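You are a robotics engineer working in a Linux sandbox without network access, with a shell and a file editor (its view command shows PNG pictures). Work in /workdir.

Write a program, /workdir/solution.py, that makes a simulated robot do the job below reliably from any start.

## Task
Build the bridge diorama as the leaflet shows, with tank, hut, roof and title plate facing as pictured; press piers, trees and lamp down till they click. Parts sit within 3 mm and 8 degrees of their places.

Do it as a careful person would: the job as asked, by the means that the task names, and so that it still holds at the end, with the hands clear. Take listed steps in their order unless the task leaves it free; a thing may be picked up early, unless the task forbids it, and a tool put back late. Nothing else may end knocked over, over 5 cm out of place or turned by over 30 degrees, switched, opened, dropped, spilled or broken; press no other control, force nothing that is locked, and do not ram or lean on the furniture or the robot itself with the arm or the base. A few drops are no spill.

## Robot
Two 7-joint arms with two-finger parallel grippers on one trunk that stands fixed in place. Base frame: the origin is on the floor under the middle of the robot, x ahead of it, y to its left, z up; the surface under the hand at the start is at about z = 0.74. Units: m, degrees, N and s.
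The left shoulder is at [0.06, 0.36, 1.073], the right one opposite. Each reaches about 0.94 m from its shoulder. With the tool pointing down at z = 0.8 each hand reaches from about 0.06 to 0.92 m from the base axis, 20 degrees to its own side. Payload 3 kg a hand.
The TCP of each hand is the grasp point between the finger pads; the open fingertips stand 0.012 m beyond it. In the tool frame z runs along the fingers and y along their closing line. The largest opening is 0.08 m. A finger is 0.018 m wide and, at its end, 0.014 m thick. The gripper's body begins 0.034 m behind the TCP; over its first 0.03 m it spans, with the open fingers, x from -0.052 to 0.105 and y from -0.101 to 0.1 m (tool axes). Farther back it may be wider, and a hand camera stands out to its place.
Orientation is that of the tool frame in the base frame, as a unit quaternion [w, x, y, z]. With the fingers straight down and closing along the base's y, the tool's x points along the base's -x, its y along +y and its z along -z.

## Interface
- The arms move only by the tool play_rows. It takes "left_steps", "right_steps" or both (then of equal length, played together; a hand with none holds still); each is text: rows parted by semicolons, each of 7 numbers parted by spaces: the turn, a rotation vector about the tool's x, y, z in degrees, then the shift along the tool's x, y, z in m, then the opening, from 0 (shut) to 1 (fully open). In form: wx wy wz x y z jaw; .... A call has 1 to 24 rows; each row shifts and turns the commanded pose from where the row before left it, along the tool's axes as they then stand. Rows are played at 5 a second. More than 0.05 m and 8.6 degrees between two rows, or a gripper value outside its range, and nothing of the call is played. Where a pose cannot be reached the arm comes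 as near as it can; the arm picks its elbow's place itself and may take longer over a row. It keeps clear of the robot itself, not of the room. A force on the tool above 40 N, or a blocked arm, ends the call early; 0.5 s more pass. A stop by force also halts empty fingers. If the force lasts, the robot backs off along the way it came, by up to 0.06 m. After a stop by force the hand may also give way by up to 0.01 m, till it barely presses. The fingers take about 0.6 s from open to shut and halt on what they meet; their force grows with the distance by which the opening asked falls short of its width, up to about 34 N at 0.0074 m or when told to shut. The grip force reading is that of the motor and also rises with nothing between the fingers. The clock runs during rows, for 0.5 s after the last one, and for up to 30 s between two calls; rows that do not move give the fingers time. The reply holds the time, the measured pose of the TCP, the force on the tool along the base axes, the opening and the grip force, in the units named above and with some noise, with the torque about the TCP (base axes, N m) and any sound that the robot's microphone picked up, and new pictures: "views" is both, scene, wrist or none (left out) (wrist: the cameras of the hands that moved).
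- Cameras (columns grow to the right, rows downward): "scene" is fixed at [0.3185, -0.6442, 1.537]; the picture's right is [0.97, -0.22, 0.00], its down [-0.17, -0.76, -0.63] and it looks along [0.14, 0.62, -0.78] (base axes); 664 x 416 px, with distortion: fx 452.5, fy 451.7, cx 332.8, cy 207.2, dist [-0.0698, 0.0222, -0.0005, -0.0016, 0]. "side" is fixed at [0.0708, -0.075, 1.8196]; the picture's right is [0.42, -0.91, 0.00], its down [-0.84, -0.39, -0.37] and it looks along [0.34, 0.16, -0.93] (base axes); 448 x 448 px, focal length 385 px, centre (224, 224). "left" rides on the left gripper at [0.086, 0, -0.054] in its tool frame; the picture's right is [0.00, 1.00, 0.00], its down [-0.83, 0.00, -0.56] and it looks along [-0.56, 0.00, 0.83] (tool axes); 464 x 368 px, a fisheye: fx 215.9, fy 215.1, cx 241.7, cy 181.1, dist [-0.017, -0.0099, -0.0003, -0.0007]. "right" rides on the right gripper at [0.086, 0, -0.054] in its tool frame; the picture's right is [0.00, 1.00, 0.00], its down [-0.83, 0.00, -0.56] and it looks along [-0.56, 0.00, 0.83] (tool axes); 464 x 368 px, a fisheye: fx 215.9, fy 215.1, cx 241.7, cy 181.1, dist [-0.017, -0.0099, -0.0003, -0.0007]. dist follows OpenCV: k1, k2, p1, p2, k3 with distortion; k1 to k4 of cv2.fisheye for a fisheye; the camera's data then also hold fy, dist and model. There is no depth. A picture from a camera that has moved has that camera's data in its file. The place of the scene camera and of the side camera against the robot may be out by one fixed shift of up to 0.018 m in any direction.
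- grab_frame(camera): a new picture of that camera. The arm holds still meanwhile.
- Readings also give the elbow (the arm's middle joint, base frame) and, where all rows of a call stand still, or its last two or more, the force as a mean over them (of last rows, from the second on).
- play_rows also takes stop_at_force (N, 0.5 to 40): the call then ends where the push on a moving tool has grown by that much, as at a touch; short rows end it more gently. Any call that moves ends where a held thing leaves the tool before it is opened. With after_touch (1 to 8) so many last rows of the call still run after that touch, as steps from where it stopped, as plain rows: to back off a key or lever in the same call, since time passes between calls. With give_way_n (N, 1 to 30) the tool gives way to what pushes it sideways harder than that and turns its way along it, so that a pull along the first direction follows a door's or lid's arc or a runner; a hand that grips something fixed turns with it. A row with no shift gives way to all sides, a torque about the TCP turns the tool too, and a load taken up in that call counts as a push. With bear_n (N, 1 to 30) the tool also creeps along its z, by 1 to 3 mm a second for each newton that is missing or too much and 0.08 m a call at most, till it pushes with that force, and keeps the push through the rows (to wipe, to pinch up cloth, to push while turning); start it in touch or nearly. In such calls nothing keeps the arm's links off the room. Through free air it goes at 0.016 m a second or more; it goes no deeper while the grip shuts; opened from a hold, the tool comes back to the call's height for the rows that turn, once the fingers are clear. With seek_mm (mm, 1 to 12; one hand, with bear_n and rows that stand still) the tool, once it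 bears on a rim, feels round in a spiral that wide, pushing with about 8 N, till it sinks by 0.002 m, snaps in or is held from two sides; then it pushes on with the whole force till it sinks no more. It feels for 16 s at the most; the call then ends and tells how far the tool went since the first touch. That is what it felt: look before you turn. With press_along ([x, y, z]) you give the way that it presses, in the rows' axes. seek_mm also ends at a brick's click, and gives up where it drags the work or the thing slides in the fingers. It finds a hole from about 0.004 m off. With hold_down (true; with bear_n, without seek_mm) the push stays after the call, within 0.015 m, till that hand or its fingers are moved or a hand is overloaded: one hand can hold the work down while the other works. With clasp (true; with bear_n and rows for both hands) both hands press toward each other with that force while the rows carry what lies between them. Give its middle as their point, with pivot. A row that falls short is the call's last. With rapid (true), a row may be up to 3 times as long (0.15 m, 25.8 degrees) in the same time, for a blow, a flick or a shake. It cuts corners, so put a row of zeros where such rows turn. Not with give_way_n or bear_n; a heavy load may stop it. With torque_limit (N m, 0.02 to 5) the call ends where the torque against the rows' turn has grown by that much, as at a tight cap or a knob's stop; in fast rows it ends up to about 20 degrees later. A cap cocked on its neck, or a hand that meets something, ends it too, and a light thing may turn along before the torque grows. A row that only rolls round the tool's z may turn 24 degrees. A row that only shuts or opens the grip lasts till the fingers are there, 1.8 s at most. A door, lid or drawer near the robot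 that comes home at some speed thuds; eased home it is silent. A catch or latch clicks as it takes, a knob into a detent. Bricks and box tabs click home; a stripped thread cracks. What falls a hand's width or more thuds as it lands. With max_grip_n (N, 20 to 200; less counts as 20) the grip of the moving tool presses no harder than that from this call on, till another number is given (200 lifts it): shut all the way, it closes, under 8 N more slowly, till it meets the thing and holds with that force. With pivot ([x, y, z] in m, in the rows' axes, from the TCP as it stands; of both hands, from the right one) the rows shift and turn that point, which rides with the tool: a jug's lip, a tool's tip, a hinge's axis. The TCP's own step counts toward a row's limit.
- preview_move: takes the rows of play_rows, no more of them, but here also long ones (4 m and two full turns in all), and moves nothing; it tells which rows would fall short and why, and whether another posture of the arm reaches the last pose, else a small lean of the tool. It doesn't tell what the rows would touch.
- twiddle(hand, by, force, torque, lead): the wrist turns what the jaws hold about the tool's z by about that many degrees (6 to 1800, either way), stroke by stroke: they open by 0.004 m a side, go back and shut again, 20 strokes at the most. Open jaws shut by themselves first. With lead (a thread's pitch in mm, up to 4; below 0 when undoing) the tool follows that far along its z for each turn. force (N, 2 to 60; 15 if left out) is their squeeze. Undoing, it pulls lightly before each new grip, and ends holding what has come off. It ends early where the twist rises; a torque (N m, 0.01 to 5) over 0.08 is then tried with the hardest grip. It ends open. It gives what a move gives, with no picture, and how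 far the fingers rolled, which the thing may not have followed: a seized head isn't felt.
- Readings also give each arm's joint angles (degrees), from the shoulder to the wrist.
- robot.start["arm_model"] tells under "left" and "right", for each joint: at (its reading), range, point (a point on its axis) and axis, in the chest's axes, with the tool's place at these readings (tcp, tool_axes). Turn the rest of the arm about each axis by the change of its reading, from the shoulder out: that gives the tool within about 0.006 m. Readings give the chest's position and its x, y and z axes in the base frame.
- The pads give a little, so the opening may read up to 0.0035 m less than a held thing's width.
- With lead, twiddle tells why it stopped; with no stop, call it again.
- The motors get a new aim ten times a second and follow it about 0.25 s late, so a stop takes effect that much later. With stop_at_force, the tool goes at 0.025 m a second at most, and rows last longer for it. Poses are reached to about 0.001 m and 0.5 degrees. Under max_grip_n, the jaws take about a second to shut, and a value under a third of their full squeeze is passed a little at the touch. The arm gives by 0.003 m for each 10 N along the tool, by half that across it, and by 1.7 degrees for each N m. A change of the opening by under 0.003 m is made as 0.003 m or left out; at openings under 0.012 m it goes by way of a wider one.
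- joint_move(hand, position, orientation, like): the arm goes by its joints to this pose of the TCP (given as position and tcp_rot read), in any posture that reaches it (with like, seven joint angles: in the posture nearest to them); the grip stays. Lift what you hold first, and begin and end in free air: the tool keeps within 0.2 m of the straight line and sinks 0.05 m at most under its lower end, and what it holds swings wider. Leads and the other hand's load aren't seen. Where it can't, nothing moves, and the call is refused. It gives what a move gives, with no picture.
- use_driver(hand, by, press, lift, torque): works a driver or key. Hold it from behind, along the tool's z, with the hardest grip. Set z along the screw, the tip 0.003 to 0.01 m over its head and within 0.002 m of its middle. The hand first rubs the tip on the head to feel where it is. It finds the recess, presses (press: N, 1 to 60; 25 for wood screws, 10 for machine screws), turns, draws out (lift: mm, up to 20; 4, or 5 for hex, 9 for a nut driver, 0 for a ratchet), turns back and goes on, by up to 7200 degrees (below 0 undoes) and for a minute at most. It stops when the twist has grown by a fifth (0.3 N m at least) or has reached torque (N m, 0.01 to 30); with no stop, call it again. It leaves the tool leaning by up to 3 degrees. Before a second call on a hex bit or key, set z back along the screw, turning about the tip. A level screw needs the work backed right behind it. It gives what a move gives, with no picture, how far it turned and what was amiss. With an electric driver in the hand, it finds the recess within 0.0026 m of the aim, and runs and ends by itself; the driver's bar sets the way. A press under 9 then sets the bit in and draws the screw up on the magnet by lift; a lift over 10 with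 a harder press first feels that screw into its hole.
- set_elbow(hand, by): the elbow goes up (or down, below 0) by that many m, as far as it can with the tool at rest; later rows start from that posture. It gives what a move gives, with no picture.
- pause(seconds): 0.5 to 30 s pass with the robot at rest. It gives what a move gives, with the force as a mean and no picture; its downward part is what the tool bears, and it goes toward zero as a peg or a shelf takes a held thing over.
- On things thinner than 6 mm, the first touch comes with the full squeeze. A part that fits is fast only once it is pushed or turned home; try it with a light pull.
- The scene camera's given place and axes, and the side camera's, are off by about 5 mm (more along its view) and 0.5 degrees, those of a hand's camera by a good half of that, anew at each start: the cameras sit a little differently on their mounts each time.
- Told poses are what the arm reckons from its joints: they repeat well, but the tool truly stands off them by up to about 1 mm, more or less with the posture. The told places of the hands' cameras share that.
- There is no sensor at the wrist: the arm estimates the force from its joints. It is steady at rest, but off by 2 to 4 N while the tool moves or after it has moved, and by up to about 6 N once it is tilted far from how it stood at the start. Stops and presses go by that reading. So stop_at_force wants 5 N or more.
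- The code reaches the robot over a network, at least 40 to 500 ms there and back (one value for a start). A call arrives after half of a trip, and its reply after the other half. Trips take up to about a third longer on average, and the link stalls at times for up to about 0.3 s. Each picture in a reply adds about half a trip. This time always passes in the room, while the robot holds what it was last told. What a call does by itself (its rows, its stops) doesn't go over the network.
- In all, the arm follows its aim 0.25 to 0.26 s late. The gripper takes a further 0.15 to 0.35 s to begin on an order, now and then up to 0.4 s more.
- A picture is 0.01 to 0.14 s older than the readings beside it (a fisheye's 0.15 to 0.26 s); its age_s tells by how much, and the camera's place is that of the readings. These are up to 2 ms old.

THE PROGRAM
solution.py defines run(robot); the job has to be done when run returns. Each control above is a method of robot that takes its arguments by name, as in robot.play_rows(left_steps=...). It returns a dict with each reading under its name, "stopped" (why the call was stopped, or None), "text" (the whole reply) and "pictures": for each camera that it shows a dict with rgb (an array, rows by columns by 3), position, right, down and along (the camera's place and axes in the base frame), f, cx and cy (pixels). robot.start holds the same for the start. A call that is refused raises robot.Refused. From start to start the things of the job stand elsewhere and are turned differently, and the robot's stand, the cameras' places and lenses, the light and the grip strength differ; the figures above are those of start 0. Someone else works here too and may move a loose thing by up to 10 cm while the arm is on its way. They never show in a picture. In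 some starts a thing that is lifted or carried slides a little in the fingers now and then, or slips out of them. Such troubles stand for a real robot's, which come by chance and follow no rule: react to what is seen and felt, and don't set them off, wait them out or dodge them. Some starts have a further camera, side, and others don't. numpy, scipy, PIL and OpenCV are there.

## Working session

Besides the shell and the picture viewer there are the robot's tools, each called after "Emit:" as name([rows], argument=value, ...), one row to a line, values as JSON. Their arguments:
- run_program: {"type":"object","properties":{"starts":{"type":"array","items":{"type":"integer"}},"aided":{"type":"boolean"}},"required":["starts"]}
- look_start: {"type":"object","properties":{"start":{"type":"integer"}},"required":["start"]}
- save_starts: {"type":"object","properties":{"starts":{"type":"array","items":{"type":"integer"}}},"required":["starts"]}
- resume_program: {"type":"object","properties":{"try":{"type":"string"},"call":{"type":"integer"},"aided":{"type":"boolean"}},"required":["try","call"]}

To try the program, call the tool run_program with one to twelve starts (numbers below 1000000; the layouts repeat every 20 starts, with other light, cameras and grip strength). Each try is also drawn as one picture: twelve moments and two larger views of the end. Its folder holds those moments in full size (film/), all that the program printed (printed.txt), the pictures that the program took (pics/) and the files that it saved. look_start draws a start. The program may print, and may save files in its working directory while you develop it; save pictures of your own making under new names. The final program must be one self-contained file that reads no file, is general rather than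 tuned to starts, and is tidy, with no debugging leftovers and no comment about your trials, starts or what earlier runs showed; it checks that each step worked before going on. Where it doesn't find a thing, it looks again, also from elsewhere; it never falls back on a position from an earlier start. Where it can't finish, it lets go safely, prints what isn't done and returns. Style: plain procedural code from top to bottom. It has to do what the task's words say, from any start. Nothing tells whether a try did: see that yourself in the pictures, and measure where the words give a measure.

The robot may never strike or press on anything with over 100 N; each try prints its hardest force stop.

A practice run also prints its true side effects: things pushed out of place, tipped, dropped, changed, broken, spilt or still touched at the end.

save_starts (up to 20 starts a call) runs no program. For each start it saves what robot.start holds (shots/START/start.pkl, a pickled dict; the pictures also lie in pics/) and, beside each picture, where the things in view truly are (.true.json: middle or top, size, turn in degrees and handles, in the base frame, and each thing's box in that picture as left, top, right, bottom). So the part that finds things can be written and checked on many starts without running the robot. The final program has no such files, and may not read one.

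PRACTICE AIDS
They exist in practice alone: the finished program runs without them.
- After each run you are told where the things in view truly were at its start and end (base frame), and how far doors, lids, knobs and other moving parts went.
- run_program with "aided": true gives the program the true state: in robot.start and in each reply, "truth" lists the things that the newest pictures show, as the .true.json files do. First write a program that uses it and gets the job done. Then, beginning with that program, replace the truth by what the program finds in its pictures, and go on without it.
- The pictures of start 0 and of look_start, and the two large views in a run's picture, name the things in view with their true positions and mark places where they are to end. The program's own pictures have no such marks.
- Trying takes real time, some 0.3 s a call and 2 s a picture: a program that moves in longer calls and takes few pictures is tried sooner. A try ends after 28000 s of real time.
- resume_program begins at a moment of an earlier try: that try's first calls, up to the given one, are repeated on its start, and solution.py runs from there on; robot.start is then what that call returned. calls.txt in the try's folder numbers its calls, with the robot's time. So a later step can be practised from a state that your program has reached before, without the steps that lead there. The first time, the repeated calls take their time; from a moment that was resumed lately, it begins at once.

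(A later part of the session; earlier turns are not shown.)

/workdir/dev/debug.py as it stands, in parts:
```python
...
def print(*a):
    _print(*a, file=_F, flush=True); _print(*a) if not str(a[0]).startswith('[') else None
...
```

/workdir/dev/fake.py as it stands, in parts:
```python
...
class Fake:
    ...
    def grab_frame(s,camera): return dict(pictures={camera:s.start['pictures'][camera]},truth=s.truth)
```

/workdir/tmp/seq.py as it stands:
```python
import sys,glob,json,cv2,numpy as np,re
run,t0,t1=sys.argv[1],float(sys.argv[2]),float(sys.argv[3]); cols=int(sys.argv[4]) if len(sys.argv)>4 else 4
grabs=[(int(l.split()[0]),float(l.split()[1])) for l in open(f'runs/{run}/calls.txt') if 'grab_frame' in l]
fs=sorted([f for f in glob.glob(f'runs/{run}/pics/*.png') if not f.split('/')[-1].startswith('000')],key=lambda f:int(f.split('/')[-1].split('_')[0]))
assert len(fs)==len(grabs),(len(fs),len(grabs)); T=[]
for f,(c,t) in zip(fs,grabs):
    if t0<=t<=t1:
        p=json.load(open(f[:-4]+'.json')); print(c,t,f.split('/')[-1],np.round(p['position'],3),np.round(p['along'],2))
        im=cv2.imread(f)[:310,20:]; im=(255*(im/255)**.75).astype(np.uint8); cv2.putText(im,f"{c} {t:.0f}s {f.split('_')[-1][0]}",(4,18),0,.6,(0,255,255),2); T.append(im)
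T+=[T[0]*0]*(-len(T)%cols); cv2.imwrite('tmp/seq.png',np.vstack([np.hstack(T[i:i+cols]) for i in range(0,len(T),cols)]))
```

```bash
cd /workdir && export OMP_NUM_THREADS=1 OPENBLAS_NUM_THREADS=1; awk '$2>690 && $2<860' runs/055_start151/calls.txt | awk '{printf "%s:%s:%s  ", $1,$2,$4} END{print ""}' | fold -w 200; python3 tmp/seq.py 055_start151 740 860 4; cat runs/051_start166/solution.py | tail -20
```

```text
450:690.5:play_rows  451:692.1:play_rows  452:694.4:joint_move  453:696.6:joint_move  454:698.8:joint_move  455:699.6:play_rows  456:699.7:grab_frame  457:700.9:play_rows  458:702.5:play_rows  459:703
.9:play_rows  460:705.5:play_rows  461:706.9:play_rows  462:712.7:joint_move  463:715.4:joint_move  464:716.1:play_rows  465:716.9:play_rows  466:717.0:grab_frame  467:718.7:play_rows  468:720.7:play_
rows  469:721.9:play_rows  470:723.5:play_rows  471:725.5:joint_move  472:726.3:play_rows  473:726.4:grab_frame  474:729.8:play_rows  475:730.6:play_rows  476:730.7:grab_frame  477:732.1:play_rows  47
8:734.4:play_rows  479:735.6:play_rows  480:736.8:play_rows  481:738.0:play_rows  482:739.0:play_rows  483:740.6:play_rows  484:742.2:play_rows  485:747.5:joint_move  486:749.8:joint_move  487:752.0:j
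oint_move  488:753.1:play_rows  489:753.9:play_rows  490:754.0:grab_frame  491:755.9:play_rows  492:757.9:play_rows  493:760.0:play_rows  494:761.6:play_rows  495:764.0:joint_move  496:765.2:play_rows
  497:766.6:play_rows  498:768.0:play_rows  499:770.0:joint_move  500:770.9:play_rows  501:771.0:grab_frame  502:772.6:joint_move  503:773.5:play_rows  504:773.5:grab_frame  505:775.6:joint_move  506:
777.6:joint_move  507:778.4:play_rows  508:778.5:grab_frame  509:780.7:joint_move  510:781.5:play_rows  511:781.7:grab_frame  512:785.6:joint_move  513:786.4:play_rows  514:786.5:grab_frame  515:788.8
:joint_move  516:789.6:play_rows  517:789.7:grab_frame  518:792.2:joint_move  519:794.6:joint_move  520:795.4:play_rows  521:795.5:grab_frame  522:797.8:joint_move  523:798.6:play_rows  524:798.7:grab
_frame  525:805.3:joint_move  526:807.6:joint_move  527:808.4:play_rows  528:808.5:grab_frame  529:811.5:joint_move  530:812.2:play_rows  531:812.3:grab_frame  532:813.9:joint_move  533:814.7:play_row
s  534:814.8:grab_frame  535:817.7:joint_move  536:818.5:play_rows  537:818.6:grab_frame  538:820.6:joint_move  539:823.4:joint_move  540:825.4:joint_move  541:826.2:play_rows  542:826.3:grab_frame  5
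43:828.4:joint_move  544:829.2:play_rows  545:829.2:grab_frame  546:831.5:joint_move  547:833.1:play_rows  548:833.2:grab_frame  549:835.3:joint_move  550:836.1:play_rows  551:836.2:grab_frame  552:83
9.3:joint_move  553:842.0:joint_move  554:842.8:play_rows  555:842.9:grab_frame  556:844.7:joint_move  557:846.3:joint_move  558:847.1:play_rows  559:847.2:grab_frame  560:848.5:joint_move  561:849.3:
play_rows  562:849.4:grab_frame  563:854.1:joint_move  564:857.0:joint_move  565:857.8:play_rows  566:857.9:grab_frame  
490 754.0 537_right.png [ 0.527 -0.24   0.909] [-0.01 -0.06 -1.  ]
501 771.0 548_right.png [ 0.568 -0.276  0.96 ] [-0.47  0.4  -0.79]
504 773.5 551_right.png [ 0.447 -0.358  0.93 ] [ 0.14  0.76 -0.64]
508 778.5 555_right.png [ 0.362 -0.24   0.96 ] [ 0.39  0.14 -0.91]
511 781.7 558_right.png [ 0.383 -0.12   0.96 ] [ 0.32 -0.26 -0.91]
514 786.5 561_right.png [0.326 0.123 0.93 ] [ 0.45  0.38 -0.81]
517 789.7 564_right.png [0.337 0.268 0.96 ] [ 0.39 -0.14 -0.91]
521 795.5 569_right.png [0.51  0.122 0.96 ] [-0.2   0.36 -0.91]
524 798.7 572_right.png [0.571 0.226 0.96 ] [-0.41 -0.   -0.91]
528 808.5 576_left.png [0.373 0.42  1.149] [ 0.07  0.   -1.  ]
531 812.3 579_left.png [0.625 0.42  1.128] [ 0.41  0.   -0.91]
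534 814.8 582_left.png [0.625 0.1   1.129] [ 0.41 -0.   -0.91]
537 818.6 585_left.png [0.373 0.1   1.2  ] [ 0.07 -0.   -1.  ]
542 826.3 590_right.png [ 0.372 -0.421  1.199] [ 0.08  0.   -1.  ]
545 829.2 593_right.png [ 0.625 -0.422  1.128] [ 0.41  0.   -0.91]
548 833.2 596_right.png [ 0.624 -0.101  1.128] [ 0.41  0.   -0.91]
551 836.2 599_right.png [ 0.372 -0.101  1.199] [ 0.07 -0.   -1.  ]
555 842.9 604_left.png [0.639 0.594 0.93 ] [ 0.77  0.   -0.64]
559 847.2 608_left.png [0.72  0.734 0.931] [ 0.38 -0.66 -0.64]
562 849.4 611_left.png [0.718 0.737 1.038] [ 0.31 -0.54 -0.79]
566 857.9 615_left.png [ 0.338 -0.209  0.931] [-0.72 -0.26 -0.64]
def run(robot):
    print(robot.start["stopped"], robot.start["left_contact_force"], robot.start["left_position"], robot.start["left_finger_gap"])
```

```bash
cd /workdir && cat src/40_arm.py
```

```text
# ---------------------------------------------------------------- arm kinematics and clearance

POSTURE_WEIGHTS = np.array([0.3, 0.1, 1.0, 0.0, 0.5, 0.0, 0.0])
STRETCHED_ELBOW = math.radians(30)
LONGEST_SWING = 1.4
PARKED = np.array([-0.3, -0.55, 0, 2.3, 0, 1.0, 0])
HAND_BALLS = np.array([(0, 0, -260, 60), (0, 0, -200, 60), (0, 0, -140, 60), (0, 0, -78, 56),
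                       (0, 68, -72, 48), (0, -68, -72, 48), (0, -70, -140, 35),
                       (93, 0, -66, 24)]) * MM


def forward(hand, q):
    """Tool poses, joint places and joint axes for a batch of postures."""
    arm = arms[hand]
    R, t = np.tile(np.eye(3), (len(q), 1, 1)), np.zeros((len(q), 3))
    joints, axes = np.zeros((2, len(q), 7, 3))
    for i in range(7):
        joints[:, i], axes[:, i] = R @ arm.points[i] + t, R @ arm.axes[i]
        K = np.cross(np.eye(3), arm.axes[i])
        angle = (q[:, i] - arm.zero[i])[:, None, None]
        R = R @ (np.eye(3) + np.sin(angle) * K + (1 - np.cos(angle)) * (K @ K))
        t = joints[:, i] - R @ arm.points[i]
    T = np.tile(np.eye(4), (len(q), 1, 1))
    T[:, :3, :3], T[:, :3, 3] = R, t
    return T @ arm.tool, joints, axes


def strain(hand, q):
    """How awkward postures are, and the slope of that."""
    low, high = arms[hand].limits
    near = np.maximum(0, q - high + 0.4) - np.maximum(0, low + 0.4 - q)
    return (POSTURE_WEIGHTS * q * q + 12 * near * near).sum(-1), 2 * POSTURE_WEIGHTS * q + 24 * near


def inverse(hand, targets, q, rounds=25, ease=0.0):
    """Postures near q that reach the targets, and their strain (infinite where none does)."""
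    low, high = arms[hand].limits
    for k in range(rounds):
        T, joints, axes = forward(hand, q)
        error = np.c_[targets[:, :3, 3] - T[:, :3, 3], 0.3 * rotvec(targets[:, :3, :3] @ T[:, :3, :3].swapaxes(1, 2))]
        Jt = np.concatenate([np.cross(axes, T[:, None, :3, 3] - joints), 0.3 * axes], 2)
        J = Jt.swapaxes(1, 2)
        relief = np.clip(-ease * strain(hand, q)[1], -0.1, 0.1)[..., None] * (k < rounds - 6)
        step = relief + Jt @ np.linalg.solve(J @ Jt + 2e-4 * np.eye(6), error[..., None] - J @ relief)
        q = q + step[..., 0] * 0.4 / np.maximum(0.4, np.abs(step).max(1))
        if ease and k < rounds / 3:
            middle = (low[6] + high[6]) / 2
            q[:, 6] = middle + (q[:, 6] - middle + math.pi) % (2 * math.pi) - math.pi
            q[:, :6] = np.clip(q[:, :6], low[:6] + 0.06, high[:6] - 0.06)
        else:
            q = np.clip(q, low + 0.06, high - 0.06)
    return q, np.where(np.linalg.norm(error, axis=1) < MM, strain(hand, q)[0], np.inf)


def postures(hand, targets):
    """The easiest posture for each target pose, and its strain."""
    targets = np.repeat(np.array(targets), 3, axis=0)
    offset = targets[:, :3, 3] - arms[hand].points[0]
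    seeds = np.tile([[0, 0.3, 0, 2.2, roll, 0.7, 0] for roll in (-1, 0, 1)], (len(targets) // 3, 1))
    seeds[:, 0] = -SIDE[hand] * np.arctan2(offset[:, 1], offset[:, 0])
    q, cost = inverse(hand, targets, seeds, rounds=50, ease=0.08)
    best = cost.reshape(-1, 3).argmin(1) + np.arange(0, len(cost), 3)
    return q[best], cost[best]


def arm_balls(hand, q):
    """Centres and radii of balls: four up to the elbow, eight down to the flange, then on hand and load."""
    T, joints, axes = forward(hand, q)
    shoulder, bend, elbow, wrist = joints[:, [0, 2, 3, 4]].transpose(1, 0, 2)
    links = [shoulder - (0, 0, 0.27), shoulder - (0, 0, 0.14), shoulder, (shoulder + bend) / 2, elbow,
             (2 * elbow + wrist) / 3, (elbow + 2 * wrist) / 3, wrist + 0.05 * axes[:, 5],
             wrist - 0.05 * axes[:, 5]]
    riders = np.r_[HAND_BALLS, [(0, side * (arms[hand].jaw * 0.04 + 0.011), -0.006, 0.024) for side in BOTH]]
    load, on_hand = arms[hand].load, len(riders)
    if load:
        skin = SHAPES[load.kind].skin
        riders = np.r_[riders, [(*point, 0.006) for point in apply(inv(load.held), skin[::len(skin) // 40])]]
    riding = riders[:, :3] @ T[:, :3, :3].swapaxes(1, 2) + T[:, None, :3, 3]
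    riding[:, on_hand:, 2] -= load.grasp.sag * MM if load else 0
    return (np.concatenate([np.stack(links, 1), riding], 1),
            np.r_[0.11, 0.1, 0.11, 0.09, 0.11, 0.1, 0.1, 0.075, 0.075, riders[:, 3]])


def other(hand):
    return HANDS[hand == "left"]


def obstacles(without=None):
    """Points on all that stands on the table."""
    standing = [thing for thing in world.things if thing.name != getattr(without, "name", None) and not thing.hand]
    return np.concatenate([world.clutter] + [apply(thing.pose, SHAPES[thing.kind].skin) for thing in standing])


def arm_clearance(hand, q, tree, in_transit=False, beside=PARKED):
    """Least room round an arm per posture, the other arm standing beside it; in transit also round the hand."""
    centres, radii = arm_balls(hand, q)
    own = np.linalg.norm(centres[:, 9:17, None] - centres[:, None, :4], axis=3) - radii[9:17, None] - radii[:4]
    span = slice(4, None if in_transit else 12)
    room = np.minimum(tree.query(centres[:, span], distance_upper_bound=0.2)[0], centres[:, span, 2] - TABLE)
    walls = (np.array([world.back, world.left]) + 0.01 - centres[:, span, :2]).min(2)
    room = np.minimum.reduce([room, walls, centres[:, span, 1] - ARMS_RIGHT]) - radii[span]
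    if in_transit and arms[hand].load:
        room = np.c_[room, centres[:, -1, :2] - (world.front, world.right)]
    theirs, their_radii = arm_balls(other(hand), np.atleast_2d(beside))
    between = np.linalg.norm(centres[:, 4:, None] - theirs[:, None], axis=3) - radii[4:, None] - their_radii
    return np.minimum.reduce([room.min(1), between.min((1, 2)) - 0.01, own.min((1, 2)) + 0.02])


# ---------------------------------------------------------------- moving

def tool_pose(hand):
    w, x, y, z = world.reading[hand + "_tcp_rot"]
    return frame(world.reading[hand + "_position"], Rotation.from_quat([x, y, z, w]).as_matrix())


def take_reading(reply):
    world.reading = reply
    for hand in HANDS:
        arms[hand].q = np.radians(reply[hand + "_joint angles"])


def take_reply(hand, reply):
    """Notes what a move has reported; returns why the arm stopped early, if it did."""
    take_reading(reply)
    world.heard += str(reply.get("heard", ""))
    if reply["stopped"]:
        arms[hand].aim = tool_pose(hand)
        if arms[hand].load and "left the tool" in reply["stopped"]:
            raise Trouble(f"the {arms[hand].load.kind} has slipped out of the fingers")
    return reply["stopped"]


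def play(hand, rows, **options):
    """Plays rows and follows the commanded pose; returns why the arm stopped early, if it did."""
    arm = arms[hand]
    for i in range(0, len(rows), 24):
        text = ";".join(" ".join(f"{v:.6f}" for v in (*np.degrees(row[3:]), *row[:3], arm.jaw))
                        for row in rows[i:i + 24])
        try:
            reply = world.robot.play_rows(**{hand + "_steps": text}, **options)
        except world.robot.Refused as refusal:
            raise Trouble(f"the {hand} arm refused a move") from refusal
        if take_reply(hand, reply):
            return reply["stopped"]
        for row in rows[i:i + 24]:
            arm.aim = arm.aim @ twist(row)
    return None


def glide(hand, *targets, step=0.03, rest=1, **options):
    """Moves the tool along straight lines through the targets."""
    rows, at = [], arms[hand].aim
    for target in targets:
        way, spin = target[:3, 3] - at[:3, 3], rotvec(inv(at) @ target)
        count = int(max(np.linalg.norm(way) / step, np.linalg.norm(spin) / 0.13)) + 1
        for _ in range(count):
            rows.append(np.r_[at[:3, :3].T @ way, spin] / count)
            at = at @ twist(rows[-1])
    return play(hand, rows + [np.zeros(6)] * rest, **options)


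def set_jaws(hand, millimetres):
    arms[hand].jaw = min(1.0, millimetres / 80)
    play(hand, [np.zeros(6)])


def back_off(hand, target):
    """Takes a hand away from what has stopped it on its way to a target, and keeps clear of that from then on."""
    arm = arms[hand]
    away = unit(world.reading[hand + "_contact_force"] + 8 * unit(arm.aim[:3, 3] - target[:3, 3]))
    centres, radii = arm_balls(hand, arm.q[None])
    world.clutter = np.r_[world.clutter, centres[0, 12:17] - np.outer(radii[12:17], away)]
    glide(hand, shift(z=30) @ frame(0.04 * away) @ arm.aim, stop_at_force=15)


def swing(hand, q, target):
    """One move by the joints; a move that the robot refuses is made in two halves or, if short, straight."""
    arm = arms[hand]
    x, y, z, w = Rotation.from_matrix(target[:3, :3]).as_quat().tolist()
    try:
        reply = world.robot.joint_move(hand=hand, position=target[:3, 3].tolist(),
                                       orientation=[w, x, y, z], like=np.degrees(q).tolist())
        arm.aim = target
        stopped = take_reply(hand, reply)
    except world.robot.Refused:
        if np.abs(q - arm.q).max() > 0.4:
            half = (q + arm.q) / 2
            swing(hand, half, forward(hand, half[None])[0][0])
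            return swing(hand, q, target)
        stopped = glide(hand, target)
    if stopped:
        back_off(hand, target)
    if stopped or apart(tool_pose(hand), target)[0] > 5:
        arm.aim = tool_pose(hand)
        raise Trouble(f"the {hand} arm was stopped on its way")


def route(hand, goal, beside=PARKED):
    """Postures that lead the arm to the goal posture with room to spare, or None."""
    start, tree = arms[hand].q, cKDTree(obstacles())
    low, high = arms[hand].limits

    def raised(q, height):
        lifted, cost = inverse(hand, shift(0, 0, height) @ forward(hand, q[None])[0], q[None])
        leaned = q - np.array([0, 1, 0, 0.3, 0, -0.7, 0]) * height / 450
        return lifted[0] if np.isfinite(cost[0]) else np.clip(leaned, low + 0.06, high - 0.06)

    def free(i, j):
        count = int(np.abs(stops[j] - stops[i]).max() / 0.06) + 3
        growth = np.linspace(0, 0.004 * count, count)
        wanted = np.minimum(0.03, np.minimum(room[i] + growth, room[j] + growth[::-1])) - 0.003
        return (arm_clearance(hand, np.linspace(stops[i], stops[j], count), tree, True, beside) > wanted).all()

    stops = np.array([start, goal])
    room = np.minimum(0.03, arm_clearance(hand, stops, tree, True, beside))
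    room -= 0.3 * np.abs(room) + 0.002
    if free(0, 1):
        return [goal]
    stops = np.array([start, goal] + [raised(q, height) for height in (50, 110, 200, 320)
                                      for q in (start, goal, (start + goal) / 2)])
    stops = np.r_[stops, np.clip(stops[8:] + np.random.default_rng(0).normal(0, 0.4, (6, 6, 7)),
                                 low + 0.1, high - 0.1).reshape(-1, 7)]
    room = np.r_[room, [0.03] * (len(stops) - 2)]
    legs = 0.6 + np.linalg.norm((stops[:, None] - stops) * (1, 1, 1, 1, 0.6, 0.6, 0.3), axis=2)
    cramped = 2 + np.flatnonzero(arm_clearance(hand, stops[2:], tree, True, beside) < 0.03)
    legs[cramped] = legs[:, cramped] = legs[0, 1] = legs[1, 0] = np.inf
    proven = set()
    while True:
        lengths, toward_goal = dijkstra(legs, indices=1, return_predecessors=True)
        if np.isinf(lengths[0]):
            return None
        way = [0]
        while way[-1] != 1:
            way.append(toward_goal[way[-1]])
        for i, j in zip(way, way[1:]):
            if (i, j) not in proven and not free(i, j):
                legs[i, j] = legs[j, i] = np.inf
                break
            proven.add((i, j))
        else:
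            return list(stops[way[1:]])


def follow_route(hand, q, target):
    """Goes to a posture by swings that are short enough to keep to the planned way."""
    way = route(hand, q, arms[other(hand)].q)
    if way is None:
        raise Trouble(f"the {hand} arm has no free way")
    vias = [via for start, end in zip([arms[hand].q] + way, way)
            for via in np.linspace(start, end, int(np.abs(end - start).max() / LONGEST_SWING) + 2)[1:]]
    for via in vias[:-1]:
        swing(hand, via, forward(hand, via[None])[0][0])
    swing(hand, q, target)


def park(hand):
    """Folds an arm up on its own side, out of the other's way."""
    if not arms[hand].parked:
        q = np.r_[PARKED[:6], arms[hand].q[6].clip(-2.5, 1.0)]
        follow_route(hand, q, forward(hand, q[None])[0][0])
        arms[hand].parked = True


def travel(hand, q, target):
    """Takes the tool to a pose in free air, in the posture q."""
    park(other(hand))
    arms[hand].parked = False
    follow_route(hand, q, target)


def set_up(robot):
    start = robot.start
    world.robot, world.heard, world.things = robot, "", []
    world.doubt, world.dice = 0, np.random.default_rng(0)
    for hand in HANDS:
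        model, chest = start["arm_model"][hand], np.array(start["chest position"])
        axes = Rotation.from_matrix(np.array(model["tool_axes"]).T).as_matrix()
        arms[hand] = Record(zero=np.radians(model["at"]), limits=np.radians(model["range"]).T,
                            points=model["point"] + chest, axes=unit(model["axis"]),
                            tool=frame(model["tcp"] + chest, axes), jaw=1.0, load=None, parked=False)
        arms[hand].limits[0, 3] = STRETCHED_ELBOW
    take_reading(start)
    for hand in HANDS:
        arm, picture = arms[hand], start["pictures"][hand]
        arm.aim = tool_pose(hand)
        arm.mount = arm.told_mount = inv(arm.aim) @ told_camera(picture)
```

```bash
cd /workdir && cat > solution.py <<'EOF'
import numpy as np
def run(robot):
    s = robot.start
    print(s["time"], s["stopped"], s["right_position"], s["right_tcp_rot"], s["right_finger_gap"], s.get("heard"), s["right_joint angles"])
    for i in range(8):
        r = robot.grab_frame(camera="scene")
        t = r.get("truth", []); t = t["things"] if isinstance(t, dict) else t
        print(r["time"], r.get("heard"), [(np.round(x["centre"], 3).tolist(), x.get("yaw"), x.get("tilt")) for x in t if "tree" in x["name"]])
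        if i > 3: robot.pause(seconds=0.5)
EOF
```

```text
(no output)
```

Emit:
resume_program(try="055_start151", call=495, aided=true)

```text
start 151: the program crashed; ended at 764 s after 1 calls; force stops 0; side effects: dio tree1 is still touched; picture: runs/056_start151/film.png
truly, at the start (base frame, m): diorama base middle [0.45, 0.227, 0.765], turned 109.0 degrees; bridge truss middle [0.484, 0.539, 0.757], turned -111.0 degrees; bridge truss middle [0.548, 0.517, 0.757], turned -95.0 degrees; bridge deck middle [0.396, 0.51, 0.745], turned -93.0 degrees; guard hut middle [0.255, 0.134, 0.757], turned 17.0 degrees; hut roof middle [0.49, -0.163, 0.751], turned -32.0 degrees; title plate middle [0.261, 0.046, 0.749], turned 26.0 degrees; forest green model middle [0.285, -0.143, 0.757], turned -31.0 degrees; bridge pier middle [0.253, 0.395, 0.75], turned 29.0 degrees; model tree middle [0.58, -0.266, 0.753], turned -90.0 degrees; bridge pier middle [0.322, 0.553, 0.75], turned -162.0 degrees; model tree middle [0.524, -0.258, 0.753], turned -97.0 degrees; model street lamp middle [0.35, -0.272, 0.748], turned -149.0 degrees; diorama leaflet middle [0.719, 0.244, 0.873], turned -88.0 degrees; blue retail carton middle [0.806, -0.203, 0.815], turned -92.0 degrees; yellow flock jar middle [0.786, 0.52, 0.776], turned -74.0 degrees
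truly, at the end (base frame, m): diorama base middle [0.45, 0.227, 0.765], turned 109.0 degrees; bridge truss middle [0.416, 0.216, 0.791], turned 109.0 degrees; bridge truss middle [0.483, 0.239, 0.791], turned -71.0 degrees; bridge deck middle [0.45, 0.227, 0.78], turned 109.0 degrees; guard hut middle [0.357, 0.323, 0.799], turned 109.0 degrees; hut roof middle [0.357, 0.323, 0.82], turned -71.0 degrees; title plate middle [0.518, 0.25, 0.763], turned 109.0 degrees; forest green model middle [0.448, 0.234, 0.798], turned 109.0 degrees; bridge pier middle [0.462, 0.189, 0.767], turned 109.0 degrees; model tree middle [0.58, -0.266, 0.753], turned -90.0 degrees; bridge pier middle [0.437, 0.265, 0.767], turned -71.0 degrees; model tree middle [0.311, -0.267, 0.754], turned 8.0 degrees; model street lamp middle [0.46, 0.339, 0.816], turned 44.0 degrees; blue retail carton middle [0.806, -0.203, 0.815], turned -92.0 degrees; blue retail carton middle [0.806, -0.2, 0.765], turned -88.0 degrees; green gift box lid flap middle [0.386, -0.553, 0.741], turned to 0.0 degrees (shut 90.0, open 0.0)
truly, parts that move: green gift box lid flap turns from 90 (shut) to 0 (open) degrees: 0 at the start, 0 to 0 on the way, 0 at the end; green gift box lid turns from 90 (shut) to 0 (open) degrees: 0 at the start, 0 to 0 on the way, 0 at the end; green gift box right lid wing turns from 90 (shut) to 0 (open) degrees: 0 at the start, 0 to 0 on the way, 0 at the end; green gift box left lid wing turns from 90 (shut) to 0 (open) degrees: 0 at the start, 0 to 0 on the way, 0 at the end
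764.0 stopped (right hand): the held thing left the tool; the commanded pose is now the measured one [0.476, -0.1874, 0.8282] [0.283, 0.85, -0.427, -0.121] 0.0 None [20.6, 26.3, 5.2, 120.0, -11.3, 69.3, -93.2]
Traceback (most recent call last):
  File "solution.py", line 8, in run
    print(r["time"], r.get("heard"), [(np.round(x["centre"], 3).tolist(), x.get("yaw"), x.get("tilt")) for x in t if "tree" in x["name"]])
          ~^^^^^^^^
KeyError: 'time'
```

```bash
cd /workdir && cat > solution.py <<'EOF'
import numpy as np
def run(robot):
    s = robot.start
    def show(r):
        t = r.get("truth", []); t = t["things"] if isinstance(t, dict) else t
        print(r.get("time"), r.get("heard"), [(np.round(x["centre"], 3).tolist(), x.get("yaw"), x.get("tilt")) for x in t if "tree" in x["name"]])
    show(s)
    for i in range(8):
        show(robot.grab_frame(camera="scene"))
        if i > 1: show(robot.pause(seconds=0.5))
EOF
grep -n "tree" src/20_models.py src/50_plan.py | head -40
```

```text
src/20_models.py:84:    "tree": [("bark", lathe([(12, 0), (12, 3)])), ("bark", lathe([(6.2, 3), (6.2, 10), (3.6, 14.5)], sides=8)),
src/20_models.py:97:         "truss": "steel", "plate": "brass", "tree": "leaves bark", "pier": "stone lug",
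src/20_models.py:102:USUAL_RESTS = {"pier": [UPRIGHT, turn("y", 90)], "tree": [UPRIGHT, turn("y", 88)], "lamp": [UPRIGHT, turn("y", 92.7)]}
src/20_models.py:104:SYMMETRY = {"pier": 2, "deck": 2, "truss": 2, "roof": 2, "tree": 12, "lamp": 12}
src/20_models.py:119:         ("roof", 120, 57, 69), ("lamp", 102, -46, 42), ("tree", -108, -56, 42), ("tree", -122, 58, 42)]
src/20_models.py:120:CLICKING = ("pier", "tree", "lamp")
src/50_plan.py:40:    "tree": grips([(0, 0, 42)], 26, 44) + tilted_grips([(-4, 0, 36.4)], 26, 44, [50, 60]),
src/50_plan.py:49:    "roof": [(0, 0, 9)], "tree": [(0, 0, 44)], "lamp": [(0, 0, 10), (0, 0, 36)],
src/50_plan.py:116:    tree, found = cKDTree(points), []
src/50_plan.py:128:        arm_room, hovers = arm_clearance(hand, q, tree), []
src/50_plan.py:133:            cost, arm_room = np.maximum(cost, cost_hover), np.minimum(arm_room, arm_clearance(hand, q_hover, tree))
src/50_plan.py:142:                room = min(room, tree.query(carried, distance_upper_bound=0.02)[0].min() - 3 * MM)
src/50_plan.py:146:                hidden = tree.query(line_of_sight[:15])[0].min() < 4 * MM
src/50_plan.py:253:    tree, gains = cKDTree(points[points[:, 2] > skin[:, 2].min() + 4 * MM]), []
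src/50_plan.py:257:        rooms = tree.query(trail)[0].min(1)
src/50_plan.py:290:    tree, moves = cKDTree(obstacles(part)), []
src/50_plan.py:308:            room = np.minimum(arm_clearance(taker, q_wait, tree, True, q),
src/50_plan.py:309:                              arm_clearance(giver, q_left, tree, True, q_take))
```

Emit:
resume_program(try="055_start151", call=495, aided=true)

```text
start 151: the program ran to its end; ended at 772 s after 14 calls; force stops 0; side effects: dio tree1 is still touched; picture: runs/057_start151/film.png
truly, at the start (base frame, m): diorama base middle [0.45, 0.227, 0.765], turned 109.0 degrees; bridge truss middle [0.484, 0.539, 0.757], turned -111.0 degrees; bridge truss middle [0.548, 0.517, 0.757], turned -95.0 degrees; bridge deck middle [0.396, 0.51, 0.745], turned -93.0 degrees; guard hut middle [0.255, 0.134, 0.757], turned 17.0 degrees; hut roof middle [0.49, -0.163, 0.751], turned -32.0 degrees; title plate middle [0.261, 0.046, 0.749], turned 26.0 degrees; forest green model middle [0.285, -0.143, 0.757], turned -31.0 degrees; bridge pier middle [0.253, 0.395, 0.75], turned 29.0 degrees; model tree middle [0.58, -0.266, 0.753], turned -90.0 degrees; bridge pier middle [0.322, 0.553, 0.75], turned -162.0 degrees; model tree middle [0.524, -0.258, 0.753], turned -97.0 degrees; model street lamp middle [0.35, -0.272, 0.748], turned -149.0 degrees; diorama leaflet middle [0.719, 0.244, 0.873], turned -88.0 degrees; blue retail carton middle [0.806, -0.203, 0.815], turned -92.0 degrees; yellow flock jar middle [0.786, 0.52, 0.776], turned -74.0 degrees
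truly, at the end (base frame, m): diorama base middle [0.45, 0.227, 0.765], turned 109.0 degrees; bridge truss middle [0.416, 0.216, 0.791], turned 109.0 degrees; bridge truss middle [0.483, 0.239, 0.791], turned -71.0 degrees; bridge deck middle [0.45, 0.227, 0.78], turned 109.0 degrees; guard hut middle [0.357, 0.323, 0.799], turned 109.0 degrees; hut roof middle [0.357, 0.323, 0.82], turned -71.0 degrees; title plate middle [0.518, 0.25, 0.763], turned 109.0 degrees; forest green model middle [0.448, 0.234, 0.798], turned 109.0 degrees; bridge pier middle [0.462, 0.189, 0.767], turned 109.0 degrees; model tree middle [0.58, -0.266, 0.753], turned -90.0 degrees; bridge pier middle [0.437, 0.265, 0.767], turned -71.0 degrees; model tree middle [0.472, -0.193, 0.82], turned -13.0 degrees; model street lamp middle [0.46, 0.339, 0.816], turned 44.0 degrees; blue retail carton middle [0.806, -0.203, 0.815], turned -92.0 degrees; blue retail carton middle [0.806, -0.2, 0.765], turned -88.0 degrees; green gift box lid flap middle [0.386, -0.553, 0.741], turned to 0.0 degrees (shut 90.0, open 0.0)
truly, parts that move: green gift box lid flap turns from 90 (shut) to 0 (open) degrees: 0 at the start, 0 to 0 on the way, 0 at the end
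763.9 None [([0.58, -0.266, 0.753], -90.0, 90), ([0.472, -0.193, 0.82], -13.0, 61), ([0.46, 0.339, 0.816], 44.0, 0)]
None None [([0.58, -0.266, 0.753], -90.0, 90), ([0.472, -0.193, 0.82], -13.0, 61), ([0.46, 0.339, 0.816], 44.0, 0)]
None None [([0.58, -0.266, 0.753], -90.0, 90), ([0.472, -0.193, 0.82], -13.0, 61), ([0.46, 0.339, 0.816], 44.0, 0)]
None None [([0.58, -0.266, 0.753], -90.0, 90), ([0.472, -0.193, 0.82], -13.0, 61), ([0.46, 0.339, 0.816], 44.0, 0)]
765.5 None [([0.58, -0.266, 0.753], -90.0, 90), ([0.472, -0.193, 0.82], -13.0, 61), ([0.46, 0.339, 0.816], 44.0, 0)]
None None [([0.58, -0.266, 0.753], -90.0, 90), ([0.472, -0.193, 0.82], -13.0, 61), ([0.46, 0.339, 0.816], 44.0, 0)]
766.8 None [([0.58, -0.266, 0.753], -90.0, 90), ([0.472, -0.193, 0.82], -13.0, 61), ([0.46, 0.339, 0.816], 44.0, 0)]
None None [([0.58, -0.266, 0.753], -90.0, 90), ([0.472, -0.193, 0.82], -13.0, 61), ([0.46, 0.339, 0.816], 44.0, 0)]
768.0 None [([0.58, -0.266, 0.753], -90.0, 90), ([0.472, -0.193, 0.82], -13.0, 61), ([0.46, 0.339, 0.816], 44.0, 0)]
None None [([0.58, -0.266, 0.753], -90.0, 90), ([0.472, -0.193, 0.82], -13.0, 61), ([0.46, 0.339, 0.816], 44.0, 0)]
769.3 None [([0.58, -0.266, 0.753], -90.0, 90), ([0.472, -0.193, 0.82], -13.0, 61), ([0.46, 0.339, 0.816], 44.0, 0)]
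None None [([0.58, -0.266, 0.753], -90.0, 90), ([0.472, -0.193, 0.82], -13.0, 61), ([0.46, 0.339, 0.816], 44.0, 0)]
770.5 None [([0.58, -0.266, 0.753], -90.0, 90), ([0.472, -0.193, 0.82], -13.0, 61), ([0.46, 0.339, 0.816], 44.0, 0)]
None None [([0.58, -0.266, 0.753], -90.0, 90), ([0.472, -0.193, 0.82], -13.0, 61), ([0.46, 0.339, 0.816], 44.0, 0)]
771.7 None [([0.58, -0.266, 0.753], -90.0, 90), ([0.472, -0.193, 0.82], -13.0, 61), ([0.46, 0.339, 0.816], 44.0, 0)]
```

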